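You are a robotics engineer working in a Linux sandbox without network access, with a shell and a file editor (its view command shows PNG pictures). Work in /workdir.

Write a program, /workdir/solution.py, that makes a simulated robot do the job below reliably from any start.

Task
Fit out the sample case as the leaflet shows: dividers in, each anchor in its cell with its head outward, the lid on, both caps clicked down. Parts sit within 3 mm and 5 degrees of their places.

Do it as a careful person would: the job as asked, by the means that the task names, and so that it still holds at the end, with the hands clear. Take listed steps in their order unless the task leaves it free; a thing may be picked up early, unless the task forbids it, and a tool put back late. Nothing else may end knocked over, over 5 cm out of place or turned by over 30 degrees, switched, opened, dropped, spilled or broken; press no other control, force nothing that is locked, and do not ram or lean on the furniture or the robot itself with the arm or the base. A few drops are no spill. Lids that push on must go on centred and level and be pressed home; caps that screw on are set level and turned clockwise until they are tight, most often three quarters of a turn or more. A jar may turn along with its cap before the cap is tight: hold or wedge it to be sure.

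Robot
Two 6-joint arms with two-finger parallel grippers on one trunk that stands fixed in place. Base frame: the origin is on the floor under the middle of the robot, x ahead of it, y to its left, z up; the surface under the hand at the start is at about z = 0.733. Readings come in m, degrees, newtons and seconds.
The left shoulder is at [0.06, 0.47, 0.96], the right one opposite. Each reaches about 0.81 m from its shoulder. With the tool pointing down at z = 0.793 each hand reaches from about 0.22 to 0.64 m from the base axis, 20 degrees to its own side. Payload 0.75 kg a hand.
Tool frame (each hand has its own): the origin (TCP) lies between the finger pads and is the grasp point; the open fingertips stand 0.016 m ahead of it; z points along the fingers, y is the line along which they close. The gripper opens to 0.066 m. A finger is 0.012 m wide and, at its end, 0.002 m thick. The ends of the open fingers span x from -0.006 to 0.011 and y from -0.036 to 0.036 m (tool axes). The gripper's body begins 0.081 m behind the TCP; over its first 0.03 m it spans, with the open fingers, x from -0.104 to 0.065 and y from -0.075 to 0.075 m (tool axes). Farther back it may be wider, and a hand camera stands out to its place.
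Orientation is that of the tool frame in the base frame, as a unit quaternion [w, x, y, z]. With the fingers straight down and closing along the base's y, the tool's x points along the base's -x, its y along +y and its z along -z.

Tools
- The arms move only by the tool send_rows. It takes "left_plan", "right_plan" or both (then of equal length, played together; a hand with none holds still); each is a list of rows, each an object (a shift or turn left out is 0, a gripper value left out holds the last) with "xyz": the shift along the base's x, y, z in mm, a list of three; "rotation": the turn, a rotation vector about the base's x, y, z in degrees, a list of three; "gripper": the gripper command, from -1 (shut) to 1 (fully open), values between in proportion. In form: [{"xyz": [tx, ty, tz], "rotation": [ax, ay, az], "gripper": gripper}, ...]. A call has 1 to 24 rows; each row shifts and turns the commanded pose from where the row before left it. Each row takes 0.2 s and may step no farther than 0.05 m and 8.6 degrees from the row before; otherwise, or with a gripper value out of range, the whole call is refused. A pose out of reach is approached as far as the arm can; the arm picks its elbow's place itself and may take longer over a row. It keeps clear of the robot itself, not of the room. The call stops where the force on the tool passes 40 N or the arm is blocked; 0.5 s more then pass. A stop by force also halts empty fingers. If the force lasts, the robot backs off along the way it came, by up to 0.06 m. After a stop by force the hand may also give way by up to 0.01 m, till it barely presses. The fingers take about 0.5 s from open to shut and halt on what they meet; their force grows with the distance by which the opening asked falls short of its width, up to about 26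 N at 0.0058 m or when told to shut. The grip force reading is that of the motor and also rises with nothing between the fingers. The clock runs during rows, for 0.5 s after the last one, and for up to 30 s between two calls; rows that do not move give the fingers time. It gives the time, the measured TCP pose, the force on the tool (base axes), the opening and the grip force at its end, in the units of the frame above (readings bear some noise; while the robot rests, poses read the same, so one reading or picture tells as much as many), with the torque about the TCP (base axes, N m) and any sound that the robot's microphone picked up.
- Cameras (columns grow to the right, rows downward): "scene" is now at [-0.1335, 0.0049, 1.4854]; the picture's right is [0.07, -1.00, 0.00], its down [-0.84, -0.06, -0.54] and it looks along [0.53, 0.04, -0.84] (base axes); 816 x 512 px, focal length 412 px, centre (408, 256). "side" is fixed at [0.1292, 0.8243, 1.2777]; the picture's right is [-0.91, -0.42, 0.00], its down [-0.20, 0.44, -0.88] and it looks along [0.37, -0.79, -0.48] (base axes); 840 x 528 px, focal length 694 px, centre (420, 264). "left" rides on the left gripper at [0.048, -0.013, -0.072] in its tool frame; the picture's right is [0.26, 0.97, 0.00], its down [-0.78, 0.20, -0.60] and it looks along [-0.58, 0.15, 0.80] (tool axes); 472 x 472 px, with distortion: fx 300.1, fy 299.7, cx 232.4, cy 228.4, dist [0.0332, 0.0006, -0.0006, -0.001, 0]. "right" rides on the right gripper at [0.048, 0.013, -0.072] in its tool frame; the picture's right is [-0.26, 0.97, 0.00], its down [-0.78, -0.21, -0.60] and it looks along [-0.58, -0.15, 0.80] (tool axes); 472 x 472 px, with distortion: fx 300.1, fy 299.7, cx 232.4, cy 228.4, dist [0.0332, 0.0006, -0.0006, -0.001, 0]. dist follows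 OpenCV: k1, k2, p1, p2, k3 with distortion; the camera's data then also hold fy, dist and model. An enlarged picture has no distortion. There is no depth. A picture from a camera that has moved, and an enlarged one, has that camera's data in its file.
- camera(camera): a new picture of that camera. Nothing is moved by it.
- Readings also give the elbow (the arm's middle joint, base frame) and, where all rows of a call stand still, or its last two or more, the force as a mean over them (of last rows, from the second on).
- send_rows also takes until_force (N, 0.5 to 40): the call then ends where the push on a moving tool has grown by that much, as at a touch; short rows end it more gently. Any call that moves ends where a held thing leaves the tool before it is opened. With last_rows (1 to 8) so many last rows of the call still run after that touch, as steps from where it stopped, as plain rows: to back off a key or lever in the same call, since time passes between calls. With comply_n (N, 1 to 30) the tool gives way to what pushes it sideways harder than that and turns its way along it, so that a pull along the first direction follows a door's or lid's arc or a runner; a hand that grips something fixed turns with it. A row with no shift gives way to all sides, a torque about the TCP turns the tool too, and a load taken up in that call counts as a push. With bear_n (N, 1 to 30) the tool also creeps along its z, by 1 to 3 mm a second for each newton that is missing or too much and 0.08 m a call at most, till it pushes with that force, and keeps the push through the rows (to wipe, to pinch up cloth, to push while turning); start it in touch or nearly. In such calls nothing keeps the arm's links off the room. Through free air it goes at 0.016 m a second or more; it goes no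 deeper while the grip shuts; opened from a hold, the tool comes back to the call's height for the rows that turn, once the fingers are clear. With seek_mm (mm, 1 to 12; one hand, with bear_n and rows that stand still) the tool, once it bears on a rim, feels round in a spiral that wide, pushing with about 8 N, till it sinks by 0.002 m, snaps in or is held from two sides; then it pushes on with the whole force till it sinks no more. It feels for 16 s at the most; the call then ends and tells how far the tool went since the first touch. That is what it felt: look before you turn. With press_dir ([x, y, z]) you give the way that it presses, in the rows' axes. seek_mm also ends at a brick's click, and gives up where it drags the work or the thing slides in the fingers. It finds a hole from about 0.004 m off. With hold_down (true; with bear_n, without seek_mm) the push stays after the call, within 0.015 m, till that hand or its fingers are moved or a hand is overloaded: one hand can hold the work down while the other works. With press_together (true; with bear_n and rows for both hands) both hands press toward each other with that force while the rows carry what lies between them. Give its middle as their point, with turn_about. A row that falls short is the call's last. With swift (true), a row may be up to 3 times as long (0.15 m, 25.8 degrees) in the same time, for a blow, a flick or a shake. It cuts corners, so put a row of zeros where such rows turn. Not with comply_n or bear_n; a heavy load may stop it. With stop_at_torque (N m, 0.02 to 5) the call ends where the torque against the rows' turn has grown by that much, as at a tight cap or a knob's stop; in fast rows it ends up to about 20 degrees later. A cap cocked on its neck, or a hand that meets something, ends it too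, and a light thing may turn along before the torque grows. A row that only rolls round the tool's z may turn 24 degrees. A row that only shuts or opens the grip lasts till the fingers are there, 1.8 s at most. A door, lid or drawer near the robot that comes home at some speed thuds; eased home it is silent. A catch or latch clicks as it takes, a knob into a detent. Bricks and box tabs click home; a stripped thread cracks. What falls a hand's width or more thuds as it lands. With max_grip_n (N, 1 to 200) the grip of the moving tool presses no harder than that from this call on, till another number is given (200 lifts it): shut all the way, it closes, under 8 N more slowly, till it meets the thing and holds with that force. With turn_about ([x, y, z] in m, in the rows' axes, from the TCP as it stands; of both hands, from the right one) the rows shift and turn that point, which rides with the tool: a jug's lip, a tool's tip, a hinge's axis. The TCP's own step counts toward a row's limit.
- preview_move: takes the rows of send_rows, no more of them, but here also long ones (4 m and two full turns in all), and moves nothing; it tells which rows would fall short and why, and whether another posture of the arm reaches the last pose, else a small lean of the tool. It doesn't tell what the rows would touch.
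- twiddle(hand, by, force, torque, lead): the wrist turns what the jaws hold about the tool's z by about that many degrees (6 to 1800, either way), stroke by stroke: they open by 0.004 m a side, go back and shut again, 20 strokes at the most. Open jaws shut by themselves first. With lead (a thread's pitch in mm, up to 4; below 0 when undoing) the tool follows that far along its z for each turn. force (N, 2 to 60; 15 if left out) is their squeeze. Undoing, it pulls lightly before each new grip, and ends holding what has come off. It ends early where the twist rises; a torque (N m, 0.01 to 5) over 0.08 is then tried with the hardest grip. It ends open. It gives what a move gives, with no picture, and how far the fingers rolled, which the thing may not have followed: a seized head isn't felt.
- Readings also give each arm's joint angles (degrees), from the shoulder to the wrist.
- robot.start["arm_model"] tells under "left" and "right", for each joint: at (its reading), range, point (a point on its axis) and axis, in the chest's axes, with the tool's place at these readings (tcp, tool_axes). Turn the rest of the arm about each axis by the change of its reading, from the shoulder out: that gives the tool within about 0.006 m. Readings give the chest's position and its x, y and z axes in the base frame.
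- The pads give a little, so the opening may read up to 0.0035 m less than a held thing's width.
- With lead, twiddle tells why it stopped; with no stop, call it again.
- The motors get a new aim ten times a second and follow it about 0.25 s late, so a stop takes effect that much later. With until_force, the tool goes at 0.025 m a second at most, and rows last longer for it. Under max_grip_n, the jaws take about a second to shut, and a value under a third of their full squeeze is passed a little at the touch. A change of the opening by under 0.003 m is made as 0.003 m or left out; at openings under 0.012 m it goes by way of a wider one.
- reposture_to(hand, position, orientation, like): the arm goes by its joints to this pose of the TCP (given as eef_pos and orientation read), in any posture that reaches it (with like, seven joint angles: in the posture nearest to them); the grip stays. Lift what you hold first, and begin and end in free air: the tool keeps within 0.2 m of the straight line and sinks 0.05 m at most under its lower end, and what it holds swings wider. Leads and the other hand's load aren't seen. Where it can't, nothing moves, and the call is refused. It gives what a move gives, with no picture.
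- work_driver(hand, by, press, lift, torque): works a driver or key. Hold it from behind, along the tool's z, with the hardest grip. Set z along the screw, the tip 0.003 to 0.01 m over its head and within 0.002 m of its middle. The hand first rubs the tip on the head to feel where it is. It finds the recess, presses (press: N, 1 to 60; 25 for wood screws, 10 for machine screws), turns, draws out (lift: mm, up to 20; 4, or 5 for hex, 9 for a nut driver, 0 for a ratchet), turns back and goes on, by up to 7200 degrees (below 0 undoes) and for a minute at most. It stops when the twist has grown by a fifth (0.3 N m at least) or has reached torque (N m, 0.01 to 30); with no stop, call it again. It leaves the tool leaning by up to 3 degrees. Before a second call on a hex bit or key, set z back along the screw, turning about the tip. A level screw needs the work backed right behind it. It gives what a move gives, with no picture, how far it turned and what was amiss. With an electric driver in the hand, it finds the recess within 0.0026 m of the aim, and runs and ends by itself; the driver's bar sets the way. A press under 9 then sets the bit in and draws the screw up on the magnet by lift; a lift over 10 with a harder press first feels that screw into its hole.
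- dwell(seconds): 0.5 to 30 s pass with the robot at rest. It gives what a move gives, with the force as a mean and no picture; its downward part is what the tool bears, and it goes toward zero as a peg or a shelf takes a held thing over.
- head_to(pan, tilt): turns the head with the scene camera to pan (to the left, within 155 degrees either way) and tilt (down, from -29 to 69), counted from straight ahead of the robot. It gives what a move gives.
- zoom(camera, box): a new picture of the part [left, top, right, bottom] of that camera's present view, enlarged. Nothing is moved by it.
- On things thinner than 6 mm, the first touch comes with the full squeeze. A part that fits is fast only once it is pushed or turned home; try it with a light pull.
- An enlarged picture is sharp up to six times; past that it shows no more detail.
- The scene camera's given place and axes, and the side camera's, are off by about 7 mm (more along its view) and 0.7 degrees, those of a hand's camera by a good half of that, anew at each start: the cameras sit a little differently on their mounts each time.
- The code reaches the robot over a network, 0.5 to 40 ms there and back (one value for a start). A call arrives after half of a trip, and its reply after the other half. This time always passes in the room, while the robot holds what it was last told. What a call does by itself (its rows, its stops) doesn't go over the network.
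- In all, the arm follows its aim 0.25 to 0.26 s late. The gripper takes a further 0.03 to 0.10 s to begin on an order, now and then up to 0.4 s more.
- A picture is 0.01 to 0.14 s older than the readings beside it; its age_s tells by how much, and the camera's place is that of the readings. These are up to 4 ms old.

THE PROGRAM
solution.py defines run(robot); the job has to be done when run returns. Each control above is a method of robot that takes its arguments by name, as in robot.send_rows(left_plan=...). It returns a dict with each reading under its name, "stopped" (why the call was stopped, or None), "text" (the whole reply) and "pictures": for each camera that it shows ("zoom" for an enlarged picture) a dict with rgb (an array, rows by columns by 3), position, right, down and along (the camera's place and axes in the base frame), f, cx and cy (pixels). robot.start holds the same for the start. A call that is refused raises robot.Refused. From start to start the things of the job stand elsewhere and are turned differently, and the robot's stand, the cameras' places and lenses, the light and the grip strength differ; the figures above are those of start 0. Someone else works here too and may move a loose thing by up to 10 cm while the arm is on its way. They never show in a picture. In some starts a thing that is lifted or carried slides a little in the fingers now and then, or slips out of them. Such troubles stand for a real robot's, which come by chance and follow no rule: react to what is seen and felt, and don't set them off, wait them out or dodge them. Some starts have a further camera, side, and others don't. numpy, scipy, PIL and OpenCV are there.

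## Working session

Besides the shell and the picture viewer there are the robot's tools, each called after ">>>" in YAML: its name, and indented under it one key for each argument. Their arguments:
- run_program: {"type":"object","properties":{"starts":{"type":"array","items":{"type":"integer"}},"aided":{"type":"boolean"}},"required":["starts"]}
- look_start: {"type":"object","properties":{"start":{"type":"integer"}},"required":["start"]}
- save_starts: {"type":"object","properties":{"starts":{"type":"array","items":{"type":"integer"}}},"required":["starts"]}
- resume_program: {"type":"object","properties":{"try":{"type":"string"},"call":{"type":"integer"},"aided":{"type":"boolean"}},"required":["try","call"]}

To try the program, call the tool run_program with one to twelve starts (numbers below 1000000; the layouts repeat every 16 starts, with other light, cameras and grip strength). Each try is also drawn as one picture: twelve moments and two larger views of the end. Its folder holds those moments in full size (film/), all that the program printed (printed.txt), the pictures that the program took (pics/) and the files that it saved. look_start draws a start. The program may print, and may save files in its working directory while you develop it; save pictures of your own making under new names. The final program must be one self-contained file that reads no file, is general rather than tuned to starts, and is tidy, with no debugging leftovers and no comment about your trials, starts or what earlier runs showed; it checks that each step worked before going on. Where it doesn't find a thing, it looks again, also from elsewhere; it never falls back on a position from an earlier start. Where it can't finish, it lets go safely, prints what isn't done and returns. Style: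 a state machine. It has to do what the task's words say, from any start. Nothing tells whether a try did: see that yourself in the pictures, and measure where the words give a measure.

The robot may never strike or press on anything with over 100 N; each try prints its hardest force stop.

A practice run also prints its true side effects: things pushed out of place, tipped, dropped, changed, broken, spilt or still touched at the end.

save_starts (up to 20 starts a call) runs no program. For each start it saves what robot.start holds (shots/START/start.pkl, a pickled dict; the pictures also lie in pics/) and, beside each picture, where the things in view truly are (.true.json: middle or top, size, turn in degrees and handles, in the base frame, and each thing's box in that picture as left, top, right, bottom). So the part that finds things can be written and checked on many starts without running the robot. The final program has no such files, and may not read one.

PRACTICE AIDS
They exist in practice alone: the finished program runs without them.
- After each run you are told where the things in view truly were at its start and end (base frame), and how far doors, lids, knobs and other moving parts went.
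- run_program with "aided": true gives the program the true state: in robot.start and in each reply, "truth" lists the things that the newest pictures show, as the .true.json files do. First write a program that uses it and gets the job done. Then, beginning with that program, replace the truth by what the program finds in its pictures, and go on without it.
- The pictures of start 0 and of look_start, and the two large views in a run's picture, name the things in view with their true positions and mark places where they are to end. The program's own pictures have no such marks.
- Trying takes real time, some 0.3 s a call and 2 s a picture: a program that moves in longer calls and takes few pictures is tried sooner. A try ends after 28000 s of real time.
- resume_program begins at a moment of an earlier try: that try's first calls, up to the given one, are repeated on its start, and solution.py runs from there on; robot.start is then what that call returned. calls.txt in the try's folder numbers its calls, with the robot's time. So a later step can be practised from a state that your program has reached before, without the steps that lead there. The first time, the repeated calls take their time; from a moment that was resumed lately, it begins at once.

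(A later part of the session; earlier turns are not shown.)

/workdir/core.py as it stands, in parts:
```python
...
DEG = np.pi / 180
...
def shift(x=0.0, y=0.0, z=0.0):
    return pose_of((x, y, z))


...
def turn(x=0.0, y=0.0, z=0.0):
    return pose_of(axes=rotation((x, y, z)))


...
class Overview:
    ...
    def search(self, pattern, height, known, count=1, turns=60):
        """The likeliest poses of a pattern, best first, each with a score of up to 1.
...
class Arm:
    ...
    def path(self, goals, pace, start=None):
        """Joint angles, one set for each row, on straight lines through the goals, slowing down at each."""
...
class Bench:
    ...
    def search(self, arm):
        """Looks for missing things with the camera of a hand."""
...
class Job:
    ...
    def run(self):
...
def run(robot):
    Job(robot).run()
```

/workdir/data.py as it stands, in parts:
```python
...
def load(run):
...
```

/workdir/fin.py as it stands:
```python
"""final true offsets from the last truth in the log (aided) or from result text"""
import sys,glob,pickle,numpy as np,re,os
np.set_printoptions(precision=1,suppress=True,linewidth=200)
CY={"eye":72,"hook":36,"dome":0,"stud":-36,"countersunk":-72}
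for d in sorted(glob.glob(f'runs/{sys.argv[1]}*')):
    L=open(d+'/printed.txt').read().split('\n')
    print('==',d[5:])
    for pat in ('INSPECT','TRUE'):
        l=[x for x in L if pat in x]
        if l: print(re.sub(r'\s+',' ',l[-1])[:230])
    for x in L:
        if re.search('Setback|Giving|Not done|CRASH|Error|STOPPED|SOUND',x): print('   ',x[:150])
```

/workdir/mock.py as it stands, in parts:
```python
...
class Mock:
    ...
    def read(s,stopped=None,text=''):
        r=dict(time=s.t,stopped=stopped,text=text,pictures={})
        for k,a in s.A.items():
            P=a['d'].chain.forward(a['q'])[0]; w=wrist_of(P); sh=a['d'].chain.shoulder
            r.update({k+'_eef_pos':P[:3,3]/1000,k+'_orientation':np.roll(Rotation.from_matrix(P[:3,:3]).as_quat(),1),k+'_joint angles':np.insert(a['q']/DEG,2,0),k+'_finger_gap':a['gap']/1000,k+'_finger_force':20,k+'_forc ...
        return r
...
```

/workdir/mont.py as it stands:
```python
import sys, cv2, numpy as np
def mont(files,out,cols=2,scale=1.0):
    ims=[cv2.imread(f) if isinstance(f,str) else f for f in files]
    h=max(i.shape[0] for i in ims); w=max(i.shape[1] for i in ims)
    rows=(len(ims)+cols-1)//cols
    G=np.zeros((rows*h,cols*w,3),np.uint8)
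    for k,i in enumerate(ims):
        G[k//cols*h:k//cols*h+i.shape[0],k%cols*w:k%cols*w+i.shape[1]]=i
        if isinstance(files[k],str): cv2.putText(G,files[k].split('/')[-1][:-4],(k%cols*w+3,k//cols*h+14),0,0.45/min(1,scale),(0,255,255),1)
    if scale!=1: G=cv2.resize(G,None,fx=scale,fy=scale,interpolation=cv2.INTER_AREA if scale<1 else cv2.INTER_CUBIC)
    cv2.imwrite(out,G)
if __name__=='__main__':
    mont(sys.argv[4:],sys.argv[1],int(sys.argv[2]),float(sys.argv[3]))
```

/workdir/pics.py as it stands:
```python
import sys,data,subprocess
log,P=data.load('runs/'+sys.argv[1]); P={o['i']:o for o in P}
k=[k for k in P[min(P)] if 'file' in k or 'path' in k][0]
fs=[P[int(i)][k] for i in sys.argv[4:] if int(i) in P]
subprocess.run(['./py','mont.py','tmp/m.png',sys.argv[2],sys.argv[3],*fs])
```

```bash
cd /workdir && ./py fin.py 047 | grep -v "SOUND.*snap" | cut -c1-200
```

```text
== 047_start136
1160 1582 INSPECT x [ 0.8 -0.5 0.6 -1.7 -1. 0.1 -0.6 0.2 -0.2 0. ] y [-1.4 0.1 0.1 -1.7 -0.4 -0.6 -0.8 -0.1 0.1 0.2] not seated [] [ 0.7 -0.4 -0. 0.7 -0.9 0. ] [-0.9 -0.1 -0. -0.9 -0.1 -0. ] [0.6 0.1 
1160 1582 TRUE x [-1.4 0.7 -0.5 1.8 1. 1.5 0.8 0.5 -0.2 0.1] y [-1.9 0.1 0. -1.9 -0.9 -1. -1. -0. -0.1 -0.1]
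    Setback: the silver hook anchor has rolled on.
== 047_start140
1257 1826 INSPECT x [-0.7 0.1 -1.2 -1.8 -0.4 0.2 -0.1 -0.9 0.2 0.7] y [-0.8 -0.1 0.2 0.4 0.5 0.9 -0.3 2.5 0. 0.1] not seated [] [ 0.8 0.1 -0. 0.8 -0.5 0. ] [0.7 0.2 0. 0.7 0.2 0. ] [-0.9 -0. -0. -0.9 
1257 1826 TRUE x [-0.7 -0.9 1.5 2.3 1.2 0.2 0.2 -0.6 0.5 1.4] y [-1.8 -0.9 -0.8 0.2 0.1 1. -0.1 2.9 -0.1 -0.1]
    Setback: the second cap is not where it was.
== 047_start144
    Setback: the silver dome anchor is not where it was.
    Setback: no hand reaches the gold eye anchor.
    Setback: no hand reaches the gold eye anchor.
    Setback: no hand reaches the gold eye anchor.
    Setback: no hand reaches the gold eye anchor.
    Setback: no hand reaches the gold eye anchor.
    Setback: no hand reaches the gold eye anchor.
    Setback: no hand reaches the gold eye anchor.
    Setback: no hand reaches the gold eye anchor.
    Giving up: could not set aside the gold eye anchor.
    Not done: gold eye anchor, gold hook anchor, gold dome anchor, gold stud anchor, gold countersunk anchor, silver eye anchor, silver hook anchor, silve
== 047_start148
1199 1792 INSPECT x [ 0.2 -1. -2.1 -1.2 -0.1 0.1] y [-1.2 -0.5 -4.5 0.3 0.3 -0.7] not seated ['silver hook anchor', 'silver dome anchor', 'silver stud anchor', 'silver countersunk anchor']
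1199 1792 TRUE x [-0.7 0.6 1.8 0.5 -1.4 0.3] y [-0.8 -0.5 -4.6 0. 0.2 -1.8]
    Setback: the first cap is not where it was.
    Setback: the gold hook anchor has rolled on.
    Setback: the left arm stopped: out of reach.
    Setback: the silver hook anchor is not where it was.
    Setback: the silver hook anchor is not where it was.
    Setback: the silver hook anchor is not where it was.
    Setback: the silver hook anchor is not where it was.
    Setback: the silver hook anchor is not where it was.
    Setback: the silver hook anchor is not where it was.
    Setback: the silver hook anchor is not where it was.
    Giving up: could not set aside the silver hook anchor.
    Not done: silver hook anchor, silver dome anchor, silver stud anchor, silver countersunk anchor, lid, first cap, second cap, gold dome anchor (off its
== 047_start149
1222 1677 INSPECT x [-0.3 -0.3 -1.4 0. -0.8 -0.4 -0.2 0. -0.1 0.3] y [ 0.1 0.1 -1.2 0. 0.6 0.1 0.5 0.2 -2.2 0.2] not seated [] [ 0.3 0.2 -0. 0.3 -0. 0. ] [-0.9 0.1 -0. -0.9 0.1 -0. ] [0.5 0.3 0. 0.5 0
1222 1677 TRUE x [ 0.3 0.7 1.5 -0.1 1.3 1.2 0.6 0.5 -0.2 0.3] y [ 1. 1. -1.1 1. 0.9 0. 0. 0. -2. 0. ]
    Setback: the first cap is not where it was.
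== 047_start150
1203 1617 INSPECT x [ 0.4 0.2 -0.3 0.2 0.2 0.7 -0.5 -0. -0.8 1. ] y [-1.4 0.8 0.4 0.4 0.5 -1.2 -0.3 0.3 -1.6 0.4] not seated [] [-0.2 0.7 -0. -0.2 0.8 0. ] [-1.1 0.1 -0. -1.1 0.1 -0. ] [0.8 0.2 0. 0.8
1203 1617 TRUE x [-1.3 -0.4 0.3 0.4 0.5 2. 0.1 0.6 -0. 1.9] y [-1.6 0.3 0.2 0.1 0.9 -0.8 -0.1 0.9 -1.3 0.7]
== 047_start151
1329 1850 INSPECT x [-1. -1.1 -1.7 -1.4 -1.1 0.4 0.4 -0.4 -0.8 1. ] y [ 0.4 0.3 0.5 0.2 0.2 -0.9 -0.3 1.3 -1.6 0.5] not seated [] [ 0.4 0.6 -0. 0.4 0.1 0. ] [-1.2 -0.1 0. -1.2 -0.1 0. ] [ 0.7 -0.1 -0.
1329 1850 TRUE x [ 0.5 0.7 1.5 1.8 1. 0.5 0.8 -0.5 -0.2 2. ] y [ 0.1 0.1 0.1 -0.9 -0.9 -1. -0. 1.9 -1.1 1. ]
    Setback: the right arm stopped: out of reach.
    Setback: the silver hook anchor has rolled on.
== 047_start153
1236 1753 INSPECT x [-2.9 -1.7 -2.3 -2.4 -1.2 2.4 -0.6 -1.1 -0.7 0.8] y [ 0.1 -0.4 -0.2 0.3 -0.3 0.1 -3.4 0.6 -0.4 -0.1] not seated [] [-0.7 -0.7 0. -0.7 -0.5 -0. ] [0.8 0.4 0. 0.8 0.4 0. ] [-0.8 0.1 
1236 1753 TRUE x [ 2.7 1.8 2.4 2.5 1.6 3.8 -0.3 -1.4 -0.4 0.8] y [-0.2 -1.2 -0.2 -0.3 -0.3 -1. -3.8 0.2 -0.9 -1. ]
    Setback: the silver hook anchor has rolled on.
    Not done: silver hook anchor (off its place).
== 047_start154
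1231 1650 INSPECT x [-0.1 -0.3 -0.1 -0.3 0.5 0. 0.6 -0.1 0.5 0.1] y [ 0. 0. -0.4 0.4 1. -0.3 0.2 -0.1 0.6 -0.5] not seated [] [-0.1 -0. -0. -0.1 0.1 0. ] [0.9 0. 0. 0.9 0. 0. ] [-1. -0. -0. -1. -0. -0
1231 1650 TRUE x [-1.3 -0.2 0.4 0.6 -0.3 0.8 1. -0.4 0.7 -0.2] y [ 0. -0.1 -0.1 0.8 0.8 0.2 1.1 1.1 1. 0. ]
    Setback: the gold hook anchor has rolled on.
    Setback: the silver hook anchor has rolled on.
    Setback: the silver hook anchor has rolled on.
== 047_start155
1175 1654 INSPECT x [ 0.4 -0.3 -0.6 0.2 -0.5 -0.1 -0.3 0.5 -0.2 1.1] y [-1.7 0.6 0.6 -0.7 0.4 -0.1 -0. 0.5 -1.6 0.2] not seated [] [ 0.2 0.4 -0. 0.2 0.4 0. ] [-1. 0.1 -0. -1. 0.1 -0. ] [0.8 0.2 0. 0.8
1175 1654 TRUE x [-1. 0. 0.5 -0.5 0.5 1. 1. 0.5 0.5 0.5] y [-2. 1. 1. -1. 1. 0. 0. 0. -2. 0.]
    Setback: the gold hook anchor has rolled on.
== 047_start157
     427  583    STOPPED stopped in row 5 (right hand): the held thing left the tool; the commanded pose is now the measured one
    Setback: the right arm stopped: stopped in row 5 (right hand): the held thing left the tool; the commanded pose is now the measured one.
    Giving up: could not find the long divider 3.
    Not done: long divider 3, long divider 4, gold eye anchor, gold hook anchor, gold dome anchor, gold stud anchor, gold countersunk anchor, silver eye a
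== 047_start162
    Setback: the cross divider is not where it was.
    Setback: the cross divider is not where it was.
    Giving up: could not find the cross divider.
    Not done: cross divider, long divider 1, long divider 2, long divider 3, long divider 4, gold eye anchor, gold hook anchor, gold dome anchor, gold stu
```

```bash
cd /workdir && echo 157; grep -B7 -A12 "Setback" runs/047_start157/printed.txt | cut -c1-150 | head -22; echo 162; grep -m1 -B8 -A18 "Setback" runs/047_start162/printed.txt | cut -c1-150
```

```text
157
 420  575   go [ 461. -335.   40.] miss [ 1.   0.2  0.1  0.  -0.2  0.3]
 421  576   go [ 461. -335.   40.] miss [-1.1 -0.2 -0.9  0.   0.1  0.3]
 422  578   go [ 461. -335.   40.] miss [ 0.  -0.4  0.1 -0.2  0.2  0. ]
 424  578 look r long divider 3 0.96 0.90 0.00 0.98 1.00 0.00 dh [ 0.1  0.   0.5  0.  -0.1 -0. ]
 425  580   gap 0 -> 2.0 30.4
 426  582   go [ 462. -334.   66.] miss [ 0.7  0.6  0.8  0.2 -0.2  0.2]
 427  583    STOPPED stopped in row 5 (right hand): the held thing left the tool; the commanded pose is now the measured one
Setback: the right arm stopped: stopped in row 5 (right hand): the held thing left the tool; the commanded pose is now the measured one.
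 429  593   go [ 290. -520.  300.] miss [ 2.6  1.2 10.4 -0.2  1.   0.1]
 438  593 SURVEY missing ['long divider 3'] case [382.  19.] -80 True -80.0
 439  605   go [292. 521. 295.] miss [ 0.2 -0.5 -1.4 -0.1  0.2  0. ]
 441  612   go [330. 400. 150.] miss [-2.6 -1.1 -4.5  0.2  0.6  0.3]
 442  612 SEARCH left missing ['long divider 3']
 443  613   go [327. 399. 145.] miss [-0.1 -0.6  0.3 -0.2 -0.   0. ]
 444  616   go [330. 240. 150.] miss [ 2.1  1.4 -1.5  0.1  0.1  0. ]
 445  616 SEARCH left missing ['long divider 3']
 446  617   go [331. 242. 148.] miss [ 0.9 -0.3  0.1 -0.2 -0.1 -0.1]
 447  620   go [330.  70. 150.] miss [-1.4 -0.3 -0.4  0.3  0.   0.2]
 448  620 SEARCH left missing ['long divider 3']
 449  622   go [329.  70. 150.] miss [-0.4 -0.9 -0.6 -0.1 -0.2 -0.1]
162
 383  518 look r cross divider 0.98 0.94 0.00 0.97 0.96 0.00 dh [ 0.5 -0.1 -0.1  0.1 -0.1 -0. ]
 384  521   go [ 343. -339.   40.] miss [-1.3 -1.  -0.1 -0.3  0.1  0. ]
 385  522   go [ 343. -339.   40.] miss [ 0.7 -0.   0.1 -0.2 -0.   0. ]
 387  522 look r cross divider 0.99 0.95 0.00 0.99 0.94 0.00 dh [-0.3  0.2  0.1  0.   0.  -0. ]
 388  524   gap 0 -> 2.1 22.2
 389  526   go [ 344. -339.   65.] miss [ 0.9  0.8  1.9  0.1 -0.2 -0. ]
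 390  528   go [ 345. -338.  149.] miss [ 1.4 -0.   3.3 -0.1 -0.3 -0.3]
 391  533   go [343.  52. 148.] miss [ 2.6 -0.9  0.1 -0.1  0.   0.1]
Setback: the cross divider is not where it was.
 396  543   go [ 290. -520.  300.] miss [-0.2  0.5 -2.5  0.3  0.3  0. ]
 405  543 SURVEY missing [] case [385.  50.] 89 True 89.0
 405  543 ASIDE cross divider right [ 273. -564.  255.] [-0.  0.] [ 440. -190.    0.] roll 1
 406  558   go [ 290. -520.  297.] miss [-0.  -0.2  0.   0.   0.   0. ]
 407  563   go [ 382. -169.  145.] miss [-1.4 -1.2  0.8  0.1  0.2  0.3]
 409  563 look r cross divider 0.99 0.96 0.00 0.99 0.00 0.00 dh [-0.5  0.5 -0.6  0.  -0.2  0.1] grip [ 10.7   0.7   8.4   2.3 -31.9   0.7]
 410  566   go [ 381. -168.   43.] miss [ 1.2  0.9  0.6  0.3 -0.1 -0. ]
 412  566 look r cross divider 0.95 0.92 0.00 0.93 0.00 0.00 dh [-0.3 -0.5  0.4 -0.   0.  -0. ] grip [  6.1   0.7   5.4   2.1 -32.9   0.8]
 413  569   go [ 386. -170.   26.] miss [ 2.8  5.8 11.2  0.7 -1.   0.3]
 414  571   gap 17 -> 17.0 0.0
 415  573   go [ 389. -164.   67.] miss [ 0.6  0.2  0.5 -0.   0.  -0.2]
Setback: the cross divider is not where it was.
 418  576   go [ 390. -164.  103.] miss [ 0.6  1.   1.8  0.2 -0.1  0.1]
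 419  581   go [ 290. -520.  300.] miss [ 0.7 -0.6  1.2 -0.4 -0.6  0.2]
 428  581 SURVEY missing ['cross divider'] case [385.  50.] 89 True 89.0
 429  589   go [290. 519. 299.] miss [-0.7 -0.5  2.   0.5 -0.4 -0.1]
 431  596   go [330. 400. 150.] miss [ 0.8 -0.3 -0.9  0.3  0.1 -0.1]
 432  596 SEARCH left missing ['cross divider']
```

```bash
cd /workdir && cat > stack.py <<'EOF'
import sys,subprocess,cv2,numpy as np
ims=[]
for a in sys.argv[1:]:
    subprocess.run(['./py','pics.py',*a.split()]); ims.append(cv2.imread('tmp/m.png'))
w=max(i.shape[1] for i in ims)
cv2.imwrite('tmp/m.png',np.vstack([cv2.copyMakeBorder(i,0,0,0,w-i.shape[1],0) for i in ims]))
EOF
./py - <<'EOF'
import pickle
for d,a,b in (('047_start157',423,439),('047_start162',386,429)):
    log=pickle.load(open(f'runs/{d}/log.pkl','rb'))
    print([(i,log[i][1].get('camera')) for i in range(a,b) if log[i][0]=='zoom'])
    last=None
    for i in range(a,b):
        T=[t for t in log[i][2].get('truth') or [] if ('cross' in t['name'] if '162' in d else 'white' in t['name'] and 0.42<t['centre'][0]<0.47)]
        if T and T!=last: print(i,T); last=T
EOF
./py stack.py "047_start157 3 0.7 423 430 431" "047_start162 4 0.7 392 393 416 417"
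```

```text
[(423, 'right'), (424, 'scene'), (430, 'scene'), (431, 'scene'), (432, 'scene'), (433, 'scene'), (434, 'scene'), (435, 'scene'), (436, 'scene'), (437, 'left'), (438, 'right')]
423 [{'name': 'white long divider', 'centre': [0.454, -0.288, 0.757], 'size': [0.224, 0.003, 0.029], 'yaw': -87.0, 'tilt': 0, 'foot_top_z': [0.742, 0.771]}]
425 [{'name': 'white long divider', 'centre': [0.456, -0.287, 0.757], 'size': [0.224, 0.003, 0.029], 'yaw': -87.0, 'tilt': 0, 'foot_top_z': [0.742, 0.772]}]
426 [{'name': 'white long divider', 'centre': [0.456, -0.287, 0.783], 'size': [0.224, 0.003, 0.029], 'yaw': -87.0, 'tilt': 1, 'foot_top_z': [0.768, 0.798]}]
427 [{'name': 'white long divider', 'centre': [0.44, -0.293, 0.754], 'size': [0.224, 0.003, 0.029], 'yaw': -88.0, 'tilt': 90, 'foot_top_z': [0.752, 0.755]}]
[(386, 'right'), (387, 'scene'), (392, 'right'), (393, 'scene'), (394, 'left'), (397, 'scene'), (398, 'scene'), (399, 'scene'), (400, 'scene'), (401, 'scene'), (402, 'scene'), (403, 'scene'), (404, 'left'), (405, 'right'), (408, 'right'), (409, 'scene'), (411, 'right'), (412, 'scene'), (416, 'right'), (417, 'scene'), (420, 'scene'), (421, 'scene'), (422, 'scene'), (423, 'scene'), (424, 'scene'), (425, 'scene'), (426, 'scene'), (427, 'left'), (428, 'right')]
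386 [{'name': 'red cross divider', 'centre': [0.324, -0.388, 0.75], 'size': [0.182, 0.003, 0.029], 'yaw': -104.0, 'tilt': 0, 'foot_top_z': [0.736, 0.765]}]
388 [{'name': 'red cross divider', 'centre': [0.325, -0.388, 0.75], 'size': [0.182, 0.003, 0.029], 'yaw': -104.0, 'tilt': 0, 'foot_top_z': [0.736, 0.765]}]
389 [{'name': 'red cross divider', 'centre': [0.326, -0.387, 0.777], 'size': [0.182, 0.003, 0.029], 'yaw': -104.0, 'tilt': 0, 'foot_top_z': [0.762, 0.792]}]
390 [{'name': 'red cross divider', 'centre': [0.327, -0.387, 0.861], 'size': [0.182, 0.003, 0.029], 'yaw': -104.0, 'tilt': 0, 'foot_top_z': [0.847, 0.876]}]
391 [{'name': 'red cross divider', 'centre': [0.384, 0.043, 0.818], 'size': [0.182, 0.003, 0.029], 'yaw': 0.0, 'tilt': 34, 'foot_top_z': [0.755, 0.881]}]
395 [{'name': 'red cross divider', 'centre': [0.266, -0.569, 0.966], 'size': [0.182, 0.003, 0.029], 'yaw': -108.0, 'tilt': 34, 'foot_top_z': [0.903, 1.03]}]
396 [{'name': 'red cross divider', 'centre': [0.266, -0.568, 0.966], 'size': [0.182, 0.003, 0.029], 'yaw': -108.0, 'tilt': 34, 'foot_top_z': [0.903, 1.03]}]
406 [{'name': 'red cross divider', 'centre': [0.266, -0.569, 0.966], 'size': [0.182, 0.003, 0.029], 'yaw': -109.0, 'tilt': 35, 'foot_top_z': [0.903, 1.03]}]
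407 [{'name': 'red cross divider', 'centre': [0.435, -0.2, 0.843], 'size': [0.182, 0.003, 0.029], 'yaw': -18.0, 'tilt': 5, 'foot_top_z': [0.821, 0.865]}]
410 [{'name': 'red cross divider', 'centre': [0.438, -0.199, 0.745], 'size': [0.182, 0.003, 0.029], 'yaw': -19.0, 'tilt': 3, 'foot_top_z': [0.727, 0.764]}]
413 [{'name': 'red cross divider', 'centre': [0.445, -0.195, 0.741], 'size': [0.182, 0.003, 0.029], 'yaw': -18.0, 'tilt': 3, 'foot_top_z': [0.727, 0.756]}]
414 [{'name': 'red cross divider', 'centre': [0.446, -0.195, 0.741], 'size': [0.182, 0.003, 0.029], 'yaw': -18.0, 'tilt': 0, 'foot_top_z': [0.727, 0.756]}]
```

View /workdir/tmp/m.png

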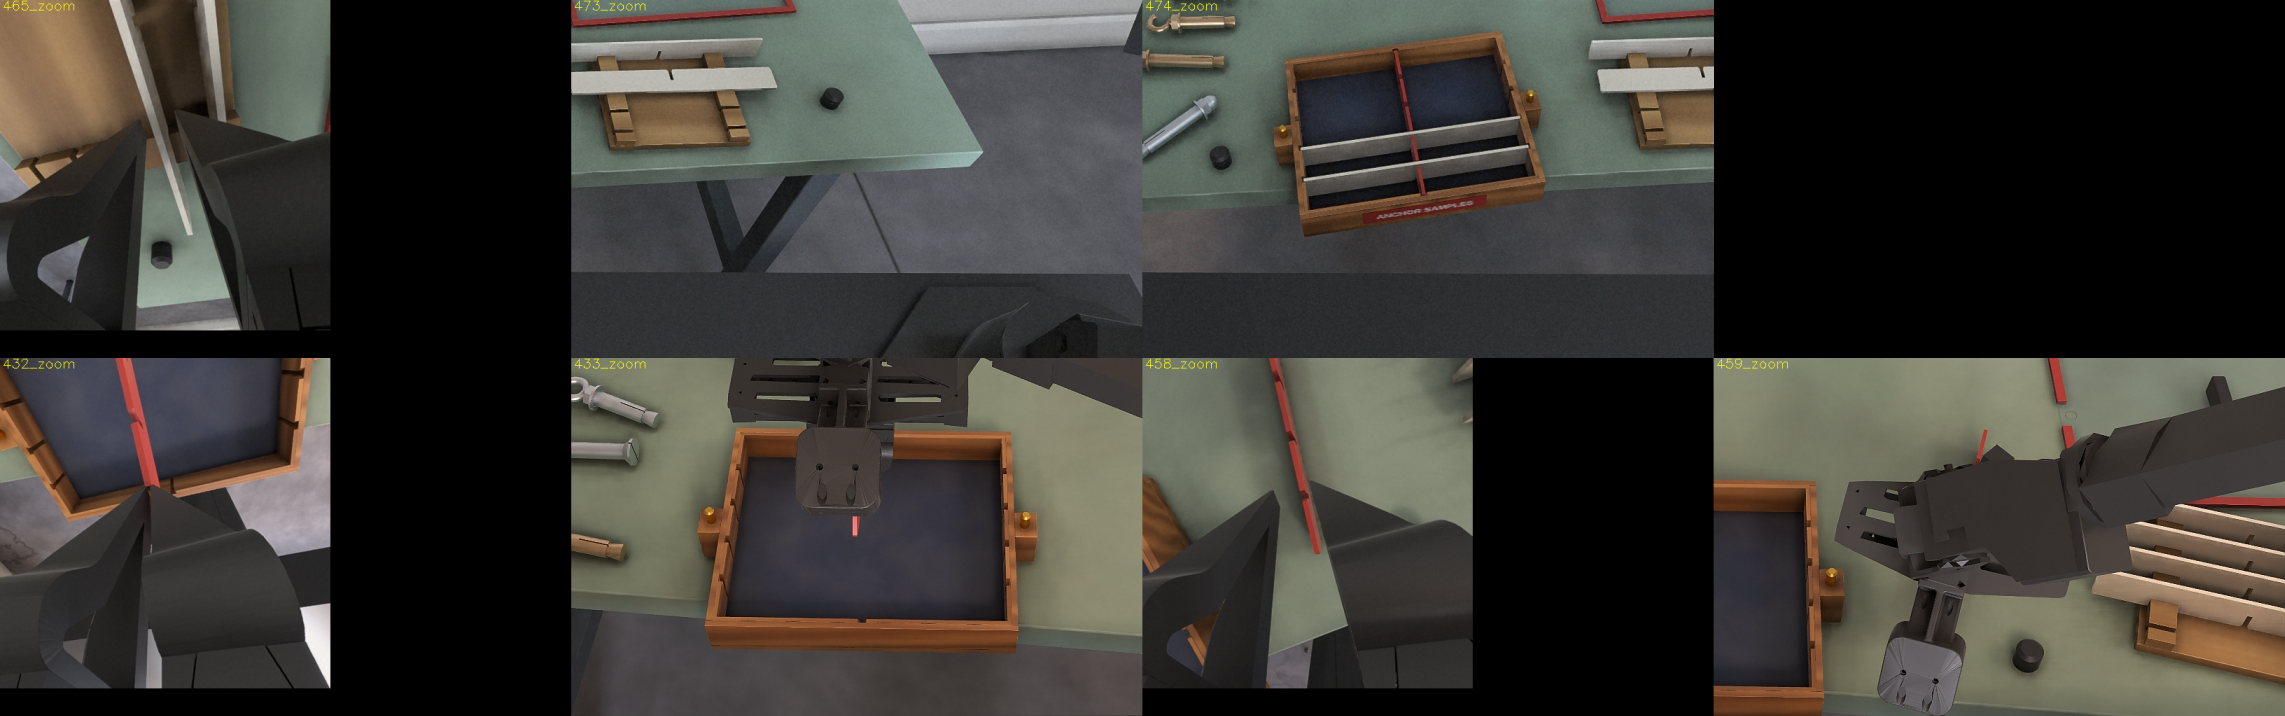

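```bash
cd /workdir && echo 144; grep -E "ASIDE|LAID|Setback" runs/047_start144/printed.txt | cut -c1-150 | head -12; echo 148; grep -E "ASIDE|LAID|Setback|SLIDE" runs/047_start148/printed.txt | cut -c1-150 | head -24; echo 153; grep -E "INSPECT|ROLLED|CLICKED|SEAT.* (lid|cap)|pressed" runs/047_start153/printed.txt | sed 's/  */ /g' | cut -c1-140 | tail -22
```

```text
144
  82  142 ASIDE gold hook anchor left [436. 139.  11.] [ 6. 25.] [440. 420.  11.] roll 1
 107  192 LAID gold hook anchor [ 0.5  0.1  0.1 -3.4 -0.6  0.4]
 107  192 ASIDE gold stud anchor left [340. 167.  10.] [4. 0.] [330. 410.  10.] roll -0
 130  225 LAID gold stud anchor [-1.2 -1.   0.1  0.   0.   0.7]
 130  225 ASIDE silver hook anchor left [509. 165.  11.] [-5. 25.] [550. 450.  11.] roll 0
 156  259 LAID silver hook anchor [ -0.8   2.7   4.  -25.6  -2.5   1. ]
 156  259 ASIDE silver dome anchor left [304.  47.  10.] [4. 0.] [400. 500.  10.] roll 0
Setback: the silver dome anchor is not where it was.
 184  297 ASIDE second cap right [336. -39.   9.] [0. 0.] [ 510. -270.    0.] roll 0
 208  335 LAID second cap [ 0.1  0.5  0.  -0.  -0.   0. ]
Setback: no hand reaches the gold eye anchor.
Setback: no hand reaches the gold eye anchor.
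148
  83  147 ASIDE silver dome anchor left [382. 150.  10.] [4. 0.] [390. 460.  10.] roll -0
 107  190 LAID silver dome anchor [-0.4 -0.4  0.  -0.  -0.  -0.1]
 107  190 ASIDE first cap left [372.   9.   9.] [10. -0.] [410. 240.   0.] roll 0
Setback: the first cap is not where it was.
 125  220 ASIDE first cap right [374. -56.   9.] [0. 0.] [ 390. -490.    0.] roll 0
 147  268 LAID first cap [-0.4 -0.6 -0.   0.   0.  -0. ]
 147  268 ASIDE second cap right [ 369. -108.    9.] [-0.  0.] [ 450. -500.    0.] roll -0
 169  308 LAID second cap [ 0.3 -5.5 -0.   0.   0.  -0. ]
 180  318 SLIDE left [60. 92. 30.] 11 [(556.0, -15.0, 101), (377.0, 40.0, 91)]
 495  714 ASIDE gold hook anchor left [527. 208.  11.] [-34. -20.] [400. 280.  11.] roll 2
 527  772 LAID gold hook anchor [  0.1   2.1   3.  -18.5  -1.9   0.8]
Setback: the gold hook anchor has rolled on.
 550  798 SLIDE left [85. 92. 34.] 11 [(375.0, 40.0, 90), (409.0, -80.0, 70)]
 638  913 ASIDE gold dome anchor left [742. 382.  10.] [ 5. 40.] [410. 140.  10.] roll -0
 669  956 LAID gold dome anchor [-2.4  0.3  0.2  0.  -0.   0.4]
 707 1009 ASIDE gold stud anchor left [473. 235.  10.] [4. 0.] [410. 170.  10.] roll 0
 730 1048 LAID gold stud anchor [-0.4 -0.3  0.   0.  -0.   0.4]
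 730 1048 ASIDE gold stud anchor left [410. 170.  10.] [4. 0.] [430. 190.  10.] roll -0
 753 1089 LAID gold stud anchor [ 0.2 -0.4 -0.   0.   0.   0.3]
 753 1089 ASIDE gold stud anchor left [430. 190.  10.] [10.  0.] [490. 100.  10.] roll -0
 776 1133 LAID gold stud anchor [-0.1  0.3  0.  -0.   0.  -0.1]
 832 1204 ASIDE gold countersunk anchor left [576. 370.  10.] [3. 0.] [410. 170.  10.] roll 0
 857 1246 LAID gold countersunk anchor [ 0.1  0.6 -0.  -0.   0.  -0. ]
 981 1412 ASIDE silver hook anchor left [592. 218.  11.] [-5. 25.] [500. 270.  11.] roll -0
153
 739 996 INSPECT x [-0.6 -0.3 -1.1 -1.3 0.2 0.3] y [0.6 1. 0.3 0.7 0.3 0.1] not seated ['silver hook anchor', 'silver dome anchor', 'silver 
 930 1266 INSPECT x [-0.6 -0.3 -1.2 -1.2 0.2 0.4 -0.6 -0.3 -0.8 -0.3] y [ 0.8 1. 0.3 0.7 0.1 0.4 2.7 0.5 6.5 -0.3] not seated ['lid', 'first
 964 1326 ROLLED silver hook anchor right 3.5 [-0.6 2.7] [0.1 3.2 0.7] -> [-0.6 0.8] [-0. 1.2 0.7]
 995 1372 ROLLED silver stud anchor right 3.5 [-0.8 6.4] [0.1 7.1 0.9] -> [-1.5 2.8] [-1.1 3.1 -0.1]
1001 1386 INSPECT x [-0.7 -0.4 -1.2 -1.3 0.1 0.4 -0.6 -0.3 -1.3 -0.4] y [ 0.7 0.9 0.2 0.7 0.1 0.3 0.9 0.4 2.8 -0.3] not seated ['lid', 'firs
1026 1434 ROLLED silver stud anchor right 3.5 [-1.3 2.8] [-1.1 3.1 -0.1] -> [-1.4 -1. ] [-1.3 0.1 0.9]
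1033 1453 INSPECT x [-0.7 -0.4 -1.2 -1.3 0.2 0.5 -0.4 -0.2 -1.6 -0.3] y [ 0.7 0.9 0.2 0.7 0.1 0.3 1. 0.4 -0.9 -0.3] not seated ['lid', 'firs
1033 1453 SEAT lid right [24. -0.] roll 0
1080 1533 SEATED lid [0.1 0.2 0. 0.1 0.4 0. ] true None roll 0
1087 1549 INSPECT x [-0.7 -0.4 -1.3 -1.2 0.2 0.2 -0.5 -0.3 -1.7 -0.4] y [ 0.5 0.8 0.2 0.6 0.1 0.1 0.8 0.3 -1. -0.5] not seated ['first cap',
1087 1549 SEAT first cap left [-24. 0.] roll 0
1128 1602 SEATED first cap [0.8 1.7 0. 0.8 1.7 0. ] true None roll 0
1145 1633 pressed 12 None [337.51 144.26 74.16] [[352.0, 144.1, 798.1], [351.8, 144.5, 798.3], [351.6, 144.7, 798.6]] [1.6, -1.1, 15.6]
1148 1637 pressed 16 None [337. 145.64 73.97] [[351.9, 144.9, 798.3], [351.8, 145.1, 798.5], [351.1, 146.1, 798.4]] [0.6, -0.1, 17.1]
1151 1643 pressed 20 None [336.78 147.02 73.16] [[351.5, 146.1, 798.0], [351.4, 146.9, 797.5], [350.9, 147.5, 797.6]] [4.1, -3.5, 21.2]
1155 1645 CLICKED first cap left None [1.1 0. 0. 1.1 0. 0. ]
1155 1645 SEAT second cap right [-0. 0.] roll 0
1197 1701 pressed 5 None [ 361.54 -102.71 62.98] [[370.7, -100.9, 786.7], [370.7, -101.2, 786.7], [370.6, -101.3, 787.0]] [1.2, 1.2, 7.0]
1205 1706 SEATED second cap [-1. 0.5 -0. -1. 0.5 -0. ] true None roll 0
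1226 1738 pressed 12 None [355.05 -99.9 73.55] [[366.3, -98.6, 797.4], [366.2, -100.5, 797.4], [366.8, -100.2, 797.6]] [0.5, -2.2, 13.8]
1230 1740 CLICKED second cap right None [-0.8 0.1 -0. -0.8 0.1 -0. ]
1236 1753 INSPECT x [-2.9 -1.7 -2.3 -2.4 -1.2 2.4 -0.6 -1.1 -0.7 0.8] y [ 0.1 -0.4 -0.2 0.3 -0.3 0.1 -3.4 0.6 -0.4 -0.1] not seated [] [-0.7
```

```bash
cd /workdir && cat > tmp/t56.py <<'EOF'
import pickle,sys,numpy as np
sys.path.insert(0,'/workdir')
from core import *
np.set_printoptions(precision=1,suppress=True,linewidth=200)
def tpose(t): return shift(*np.array(t['centre']) * 1000) @ turn(z=t['yaw'] * DEG)
log=pickle.load(open(f'runs/{sys.argv[1]}/log.pkl','rb')); last=None; side=sys.argv[4]
for i in range(int(sys.argv[2]),int(sys.argv[3])):
    o=log[i][2]; T={t['name']:t for t in o.get('truth') or []}
    if 'wooden sample case' not in T or log[i][0]!='send_rows': continue
    c=T['wooden sample case']
    s=(c['centre'],c['yaw'],c.get('tilt'),c['foot_top_z'],[np.array(T[n+' anchor']['centre'][:2])*1000 for n in ('gold eye','silver eye','silver hook','silver countersunk') if n+' anchor' in T])
    print(i,len(log[i][1].get(side+'_plan',[])),np.array(o[side+'_eef_pos'])*1000,o[side+'_force'],o.get('heard'),*(s if str(s)!=last else ())); last=str(s)
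EOF
./py tmp/t56.py 047_start153 1138 1156 left;./py tmp/t56.py 047_start153 1220 1232 right
```

```text
1138 8 [351.9 144.5 803.7] [0.7, -1.2, 1.8] None [0.36, 0.018, 0.749] -87.0 0 [0.724, 0.774] [array([429.,  77.]), array([436., -34.]), array([400., -35.]), array([291., -42.])]
1142 7 [351.9 144.2 798.3] [-0.1, -0.6, 5.3] None
1143 7 [352.  144.1 798.1] [1.6, -1.1, 15.6] None [0.36, 0.019, 0.749] -87.0 0 [0.724, 0.774] [array([429.,  75.]), array([434., -36.]), array([395., -34.]), array([290., -41.])]
1144 4 [351.8 144.5 798.3] [-3.1, 3.3, 2.3] None
1145 2 [351.6 144.7 798.6] [-0.8, 1.1, -1.3] None
1146 9 [351.9 144.9 798.3] [0.6, -0.1, 17.1] None
1147 5 [351.8 145.1 798.5] [1.3, -0.4, 0.1] None
1148 2 [351.1 146.1 798.4] [-2.9, 3.3, -2.2] None
1149 11 [351.5 146.1 798. ] [4.1, -3.5, 21.2] None
1150 6 [351.4 146.9 797.5] [0.8, -0.5, 0.5] snap
1151 2 [350.9 147.5 797.6] [-2.1, 3.3, -0.9] None
1152 7 [351.9 146.4 829.4] [2.8, -2.1, -4.7] None
1223 7 [366.2 -98.3 798.7] [-0.5, -0.5, 7.5] None [0.36, 0.019, 0.749] -87.0 0 [0.724, 0.774] [array([429.,  75.]), array([434., -36.]), array([395., -34.]), array([290., -41.])]
1224 7 [366.3 -98.6 797.4] [0.5, -2.2, 13.8] snap
1225 4 [ 366.2 -100.5  797.4] [-0.2, 0.3, -0.9] None
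1226 2 [ 366.8 -100.2  797.6] [1.8, 1.0, -2.3] None
1227 7 [ 367.3 -101.6  827.6] [0.3, 0.1, -6.2] None
1231 20 [ 295.6 -529.4 1029.3] [0.8, 2.3, -5.8] None
```

```bash
cd /workdir && cat > tmp/t57.py <<'EOF'
# jolts: calls in which >=3 seated anchors move together
import pickle,sys,glob,numpy as np,re
np.set_printoptions(precision=1,suppress=True,linewidth=200)
for d in sorted(sum([glob.glob(f'runs/{r}*') for r in sys.argv[1:]],[])):
    L=open(d+'/printed.txt').read().split('\n')
    k=[i for i,l in enumerate(L) if 'SEAT lid' in l]
    if not k: continue
    I=[(i,np.array([m[1].split(),m[2].split()],float)) for i,l in enumerate(L) if (m:=re.search(r'INSPECT x \[(.*?)\] y \[(.*?)\]',l))]
    a=[v for i,v in I if i<k[-1]][-1]; b=[v for i,v in I if i>k[-1]]
    if len(b)<2 or b[0].shape!=a.shape or b[-1].shape!=a.shape: continue
    P=[m[1] for l in L[k[-1]:] if (m:=re.search(r'pressed (\d+)',l))]
    C=[m[1].split()[:3] for l in L if (m:=re.search(r'SEATED \w+ cap \[(.*?)\]',l))]
    print(d[5:],'lid',np.abs(b[0]-a).max(1),'caps',np.abs(b[-1]-b[0]).max(1),' '.join(P),np.array(C,float).ravel())
EOF
./py tmp/t57.py 024 025 034 041 047
```

```text
024_start11 lid [0.2 6.5] caps [0.4 0.1] 5 5 14 5 14 [ 0.3  1.2  0.   1.6 -0.4 -0. ]
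024_start4 lid [0.8 5.6] caps [0.4 3.9]  []
024_start9 lid [0.6 5.6] caps [0.3 0.2] 5 14 5 14 22 [ 1.2  1.6  0.  -0.7  0.  -0. ]
025_start112 lid [0.2 0.3] caps [0.2 0.3] 5 14 5 14 22 [-1.1  0.4 -0.   0.2 -0.   0. ]
025_start113 lid [0.3 0.4] caps [0.1 0.1] 5 5 14 5 14 22 [-0.4  0.1 -0.   0.8  0.4  0. ]
025_start114 lid [0.2 0.2] caps [0.3 0.4] 5 14 5 14 [-1.5  0.   0.   0.8 -1.  -0. ]
025_start115 lid [0.3 0.4] caps [0.2 0.1] 5 5 14 5 14 22 [ 1.2 -0.   0.  -1.  -0.1 -0. ]
025_start117 lid [0.1 0.3] caps [0.1 0.1] 5 14 22 29 5 14 22 [0.6 0.7 0.  0.9 0.3 0. ]
025_start118 lid [0.3 0.2] caps [0.2 0.3] 5 14 22 5 14 22 [ 1.9  0.2  0.  -1.9  0.7 -0. ]
025_start119 lid [0.1 0.2] caps [0.3 0.3] 5 5 14 14 [-1.7  0.3  0.   0.1  0.1 -0. ]
025_start120 lid [0.1 0.3] caps [0.1 0.2] 5 14 22 5 14 22 [ 0.6  0.8  0.   0.1 -0.1  0. ]
025_start121 lid [0.3 0.2] caps [0.1 0.1] 5 5 14 5 14 22 [0.8 0.8 0.  1.  0.5 0. ]
025_start123 lid [0.3 0.3] caps [2.  4.9] 5 14 22 29 5 14 22 [0.6 1.2 0.  0.4 0.3 0. ]
034_start124 lid [0.3 3.4] caps [0.2 0.2] 5 12 16 20 5 12 [ 1.4  0.2  0.  -0.3 -0.4 -0. ]
034_start125 lid [0.2 0.2] caps [0.1 0.3] 5 12 16 5 12 16 [-0.5 -0.2 -0.   0.7  0.7  0. ]
034_start126 lid [0.4 0.3] caps [0.2 0.6] 5 12 5 12 16 [-1.3 -0.2 -0.   2.5 -0.   0. ]
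034_start127 lid [0.8 0.1] caps [0.4 0.1] 5 12 12 16 20 [ 0.3 -0.8  0.   1.4  0.7 -0. ]
034_start128 lid [0.3 0.3] caps [0.2 0.2] 5 12 16 20 12 [ 1.  -0.1  0.  -0.6 -0.2 -0. ]
034_start129 lid [0.2 0.3] caps [0.1 0.2] 5 12 16 20 5 12 [-0.5  0.5  0.   1.1  0.7  0. ]
034_start130 lid [0.2 0.2] caps [0.4 0.1] 5 12 16 5 12 16 [ 0.1 -0.  -0.  -0.9 -0.1  0. ]
034_start131 lid [0.1 0.3] caps [0.2 0.2] 5 5 12 16 20 5 12 [ 0.8  0.5  0.  -0.6  0.2 -0. ]
034_start132 lid [0.3 0.2] caps [0.2 0.2] 5 12 16 5 12 16 20 [ 0.8 -0.3 -0.  -1.7  0.2  0. ]
034_start133 lid [0.2 0.3] caps [0.1 0.5] 5 5 12 16 20 5 12 16 [0.4 0.6 0.  1.1 0.4 0. ]
034_start134 lid [0.4 0.2] caps [0.1 0.2] 12 5 12 [-0.5 -0.1 -0.   1.3 -0.1  0. ]
034_start135 lid [0.3 0.2] caps [0.2 0.2] 5 12 16 20 5 12 [-1.6  0.2  0.   1.2 -0.6 -0. ]
041_start137 lid [0.1 0.3] caps [0.2 0.1] 12 16 5 12 [ 0.5  1.4  0.  -0.6  0.  -0. ]
041_start138 lid [0.2 0.2] caps [0.2 0.1] 5 5 5 12 16 [ 1.1  0.1  0.  -0.5  0.1 -0. ]
041_start139 lid [0.1 0.2] caps [0.1 0.2] 5 5 12 5 12 16 [0.3 0.8 0.  0.7 0.5 0. ]
041_start140 lid [0.2 0.2] caps [0.3 0.3] 5 12 16 5 12 16 20 [ 0.6  0.4  0.  -0.9  0.6 -0. ]
041_start141 lid [0.1 0.2] caps [0.2 0.2] 5 12 16 20 5 12 16 20 [ 0.8  0.6  0.  -0.3  0.6  0. ]
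041_start142 lid [0.3 0.2] caps [0.1 0.2] 5 12 5 12 [ 1.   0.1  0.  -0.6  0.1 -0. ]
041_start143 lid [0.5 0.2] caps [0.1 0.2] 5 12 16 20 24 12 16 [ 0.5 -1.   0.   0.8 -1.1  0. ]
041_start144 lid [0.2 0.4] caps [0.3 0.3] 5 12 16 5 12 16 20 [ 0.6  0.1  0.  -0.3 -0.2 -0. ]
041_start145 lid [0.1 0.3] caps [0.3 0.5] 5 5 12 16 5 12 16 [ 0.9  0.2  0.  -0.7  0.1 -0. ]
041_start146 lid [0.2 0.3] caps [0.2 0.1] 5 12 16 5 12 16 [ 0.4 -0.7 -0.  -1.   0.1  0. ]
041_start147 lid [0.2 0.5] caps [0.2 0.5] 5 12 5 12 16 20 24 [ 1.4  0.5  0.  -1.   0.6 -0. ]
047_start136 lid [0.2 0.2] caps [0.2 0.4] 5 12 16 20 5 12 16 [0.1 0.7 0.  0.9 0.6 0. ]
047_start140 lid [0.2 0.2] caps [0.2 0.1] 5 5 12 16 20 5 12 16 [ 0.4  0.3  0.  -0.9 -0.6 -0. ]
047_start149 lid [0.3 0.3] caps [0.1 0.3] 5 12 5 12 16 [-0.9  0.3 -0.   1.4  0.6  0. ]
047_start150 lid [0.2 0.3] caps [0.2 0.2] 5 12 5 12 [-0.2  0.3  0.   1.4  0.1  0. ]
047_start151 lid [0.3 0.2] caps [0.1 0.2] 12 16 5 12 16 [-1.  -0.2  0.   0.6 -0.3 -0. ]
047_start153 lid [0.3 0.2] caps [2.2 4.2] 12 16 20 5 12 [ 0.8  1.7  0.  -1.   0.5 -0. ]
047_start154 lid [0.2 0.3] caps [0.1 0.2] 5 12 5 12 16 20 [ 1.7 -0.1  0.  -0.5 -0.2 -0. ]
047_start155 lid [0.2 0.3] caps [0.1 0.2] 5 12 16 5 12 [0.6 1.  0.  1.5 0.1 0. ]
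```

```bash
cd /workdir && grep -E "CLICKED|SEAT.* (cap)|pressed" runs/025_start123/printed.txt | sed 's/  */ /g' | cut -c1-60 | tail -14; ./py tmp/t56.py 025_start123 $(grep "SEATED first cap" runs/025_start123/printed.txt | awk '{print $1, $1+28}') left; sed -n '/^def case_shape/,/^def /p' src/20_models.py | head -18; grep -n "PIN_X.*=\|CASE_X.*=" src/20_models.py | head -3; grep -A14 "SEATED first cap" runs/047_start153/printed.txt | cut -c1-150
```

```text
 330 455 pressed 5 None [366.15 -3.64 37. ] [[360.1, 1.0, 77
1287 1928 SEAT first cap left [-24. 0.] roll 0
1339 2002 pressed 5 None [382.43 -83.97 65.55] [[376.3, -76.
1347 2009 SEATED first cap [0.6 1.2 0. 0.6 1.2 0. ] true Non
1365 2042 pressed 14 None [387.05 -79.38 74.77] [[379.0, -79
1368 2048 pressed 22 None [386.37 -80.08 75.06] [[379.8, -79
1371 2054 pressed 29 None [386.18 -80.48 74.76] [[378.5, -79
1375 2056 CLICKED first cap right None [-0.3 0.1 -0. -0.3 0.
1375 2056 SEAT second cap left [-0. -0.] roll 0
1440 2141 pressed 5 None [383.75 170.91 61.05] [[374.1, 175.
1448 2147 SEATED second cap [0.4 0.3 0. 0.4 0.3 0. ] true No
1467 2176 pressed 14 None [383.37 162.82 75.31] [[374.7, 169
1470 2182 pressed 22 None [382.36 163.92 74.17] [[374.6, 170
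1474 2184 CLICKED second cap left None [0.9 0.4 0. 0.9 0.4 0
1348 24 [ 277.3  524.5 1035.9] [-4.8, -3.2, -5.3] None [0.376, 0.044, 0.764] -90.0 0 [0.739, 0.789] [array([447., 100.]), array([448., -13.]), array([415., -12.]), array([304., -11.])]
1349 2 [ 277.3  524.5 1035.9] [-5.0, -3.5, -4.4] None
1350 0 [ 277.3  524.5 1035.9] [-5.4, -3.1, -6.1] None
1351 0 [ 277.3  524.5 1035.9] [-5.6, -3.1, -4.7] None
1358 0 [ 277.3  524.5 1035.9] [-4.9, -2.5, -5.1] None
1362 0 [ 277.3  524.5 1035.9] [-4.3, -2.2, -5.7] None
1363 0 [ 277.3  524.5 1035.9] [-5.8, -2.8, -4.4] None
1364 0 [ 277.3  524.5 1035.9] [-5.7, -2.9, -4.7] None
1365 0 [ 277.3  524.5 1035.9] [-5.7, -2.6, -4.9] None
1366 0 [ 277.3  524.5 1035.9] [-5.0, -2.9, -3.6] None [0.373, 0.044, 0.764] -89.0 0 [0.739, 0.789] [array([446., 100.]), array([448., -12.]), array([414., -11.]), array([304., -12.])]
1367 0 [ 277.3  524.5 1035.9] [-5.5, -3.5, -4.0] None
1368 0 [ 277.3  524.5 1035.9] [-5.0, -2.6, -4.7] None
1369 0 [ 277.3  524.5 1036. ] [-5.4, -2.6, -4.8] snap
1370 0 [ 277.3  524.5 1036. ] [-5.1, -3.0, -3.9] pop
1371 0 [ 277.3  524.5 1036. ] [-5.2, -2.9, -4.5] None
1372 0 [ 277.3  524.5 1036. ] [-5.3, -2.6, -5.3] None
def case_shape():
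    inner_x, inner_y, heights = CASE_X - WALL, CASE_Y - WALL, (FLOOR, RIM)
    pieces = [(WOOD, box((-CASE_X, CASE_X), (-CASE_Y, CASE_Y), (0, FLOOR - 0.1))),
              (FELT, box((-inner_x - 3, inner_x + 3), (-inner_y - 3, inner_y + 3), (1, FLOOR)))]
    stops = (-inner_y - 5,) + GROOVES + (inner_y + 5,)
    for s in (-1, 1):
        pieces += [(WOOD, box((-CASE_X, CASE_X), (s * (inner_y + 3), s * CASE_Y), heights)),
                   (WOOD, box((s * (inner_x + 3), s * CASE_X), (-CASE_Y, CASE_Y), heights)),
                   (WOOD, box((s * CASE_X, s * (PIN_X + 9)), (-12, 12), (0, RIM))),
                   (BRASS, lathe([(RIM, 4), (PIN_TOP - 1.5, 4), (PIN_TOP, 2.5)], 2) + [s * PIN_X, 0, 0])]
        pieces += [(WOOD, box((t * 1.9, t * inner_x), (s * inner_y, s * (inner_y + 3)), heights))
                   for t in (-1, 1)]
        pieces += [(WOOD, box((s * inner_x, s * (inner_x + 3)), (a + 1.9, b - 1.9), heights))
                   for a, b in zip(stops, stops[1:])]
    return Shape(pieces)


def divider_shape(colour, half, slots, slots_up):
5:CASE_X, CASE_Y, WALL = 117.5, 96.5, 8.0
7:PIN_X, PIN_TOP = 126.5, 49.7
1128 1602 SEATED first cap [0.8 1.7 0.  0.8 1.7 0. ] true None roll 0
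1129 1606   go [342. 145.  94.] miss [ 0.4  0.3  0.3 -0.  -0.2  0.1]
1131 1616   go [339. 145. 105.] miss [-0.7  0.4  0.1  0.2 -0.  -0.1]
1134 1616 look l first cap 0.80 0.90 0.85 0.94 0.47 0.00 dh [-0.7  0.2 -0.2 -0.  -0.3 -0.1]
1137 1616 look l first cap 0.82 0.89 0.86 0.94 0.41 0.00 dh [-0.1  0.1  0.  -0.  -0.1 -0. ]
1138 1624   go [337. 144.  79.] miss [ 0.6  0.1 -0.  -0.  -0.4 -0.2]
1141 1624 look l first cap 0.82 0.90 0.85 0.96 0.30 0.00 dh [ 0.  -0.1  0.1  0.1 -0.   0. ]
1142 1628   go [337. 144.  71.] miss [ 0.8 -0.2  2.7 -0.2 -0.3 -0.1]
1145 1633   pressed 12 None [337.51 144.26  74.16] [[352.0, 144.1, 798.1], [351.8, 144.5, 798.3], [351.6, 144.7, 798.6]] [1.6, -1.1, 15.6]
1148 1637   pressed 16 None [337.   145.64  73.97] [[351.9, 144.9, 798.3], [351.8, 145.1, 798.5], [351.1, 146.1, 798.4]] [0.6, -0.1, 17.1]
1150 1642    SOUND heard: snap
1151 1643   pressed 20 None [336.78 147.02  73.16] [[351.5, 146.1, 798.0], [351.4, 146.9, 797.5], [350.9, 147.5, 797.6]] [4.1, -3.5, 21.2]
1152 1645   go [337. 147. 103.] miss [ 0.9 -1.   1.9 -0.2 -0.2  0. ]
1155 1645 look l first cap 0.74 0.81 0.82 0.95 1.00 0.00 dh [-0.4 -0.4 -0.5  0.2 -0.1  0.1]
1155 1645 CLICKED first cap left None [1.1 0.  0.  1.1 0.  0. ]
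```

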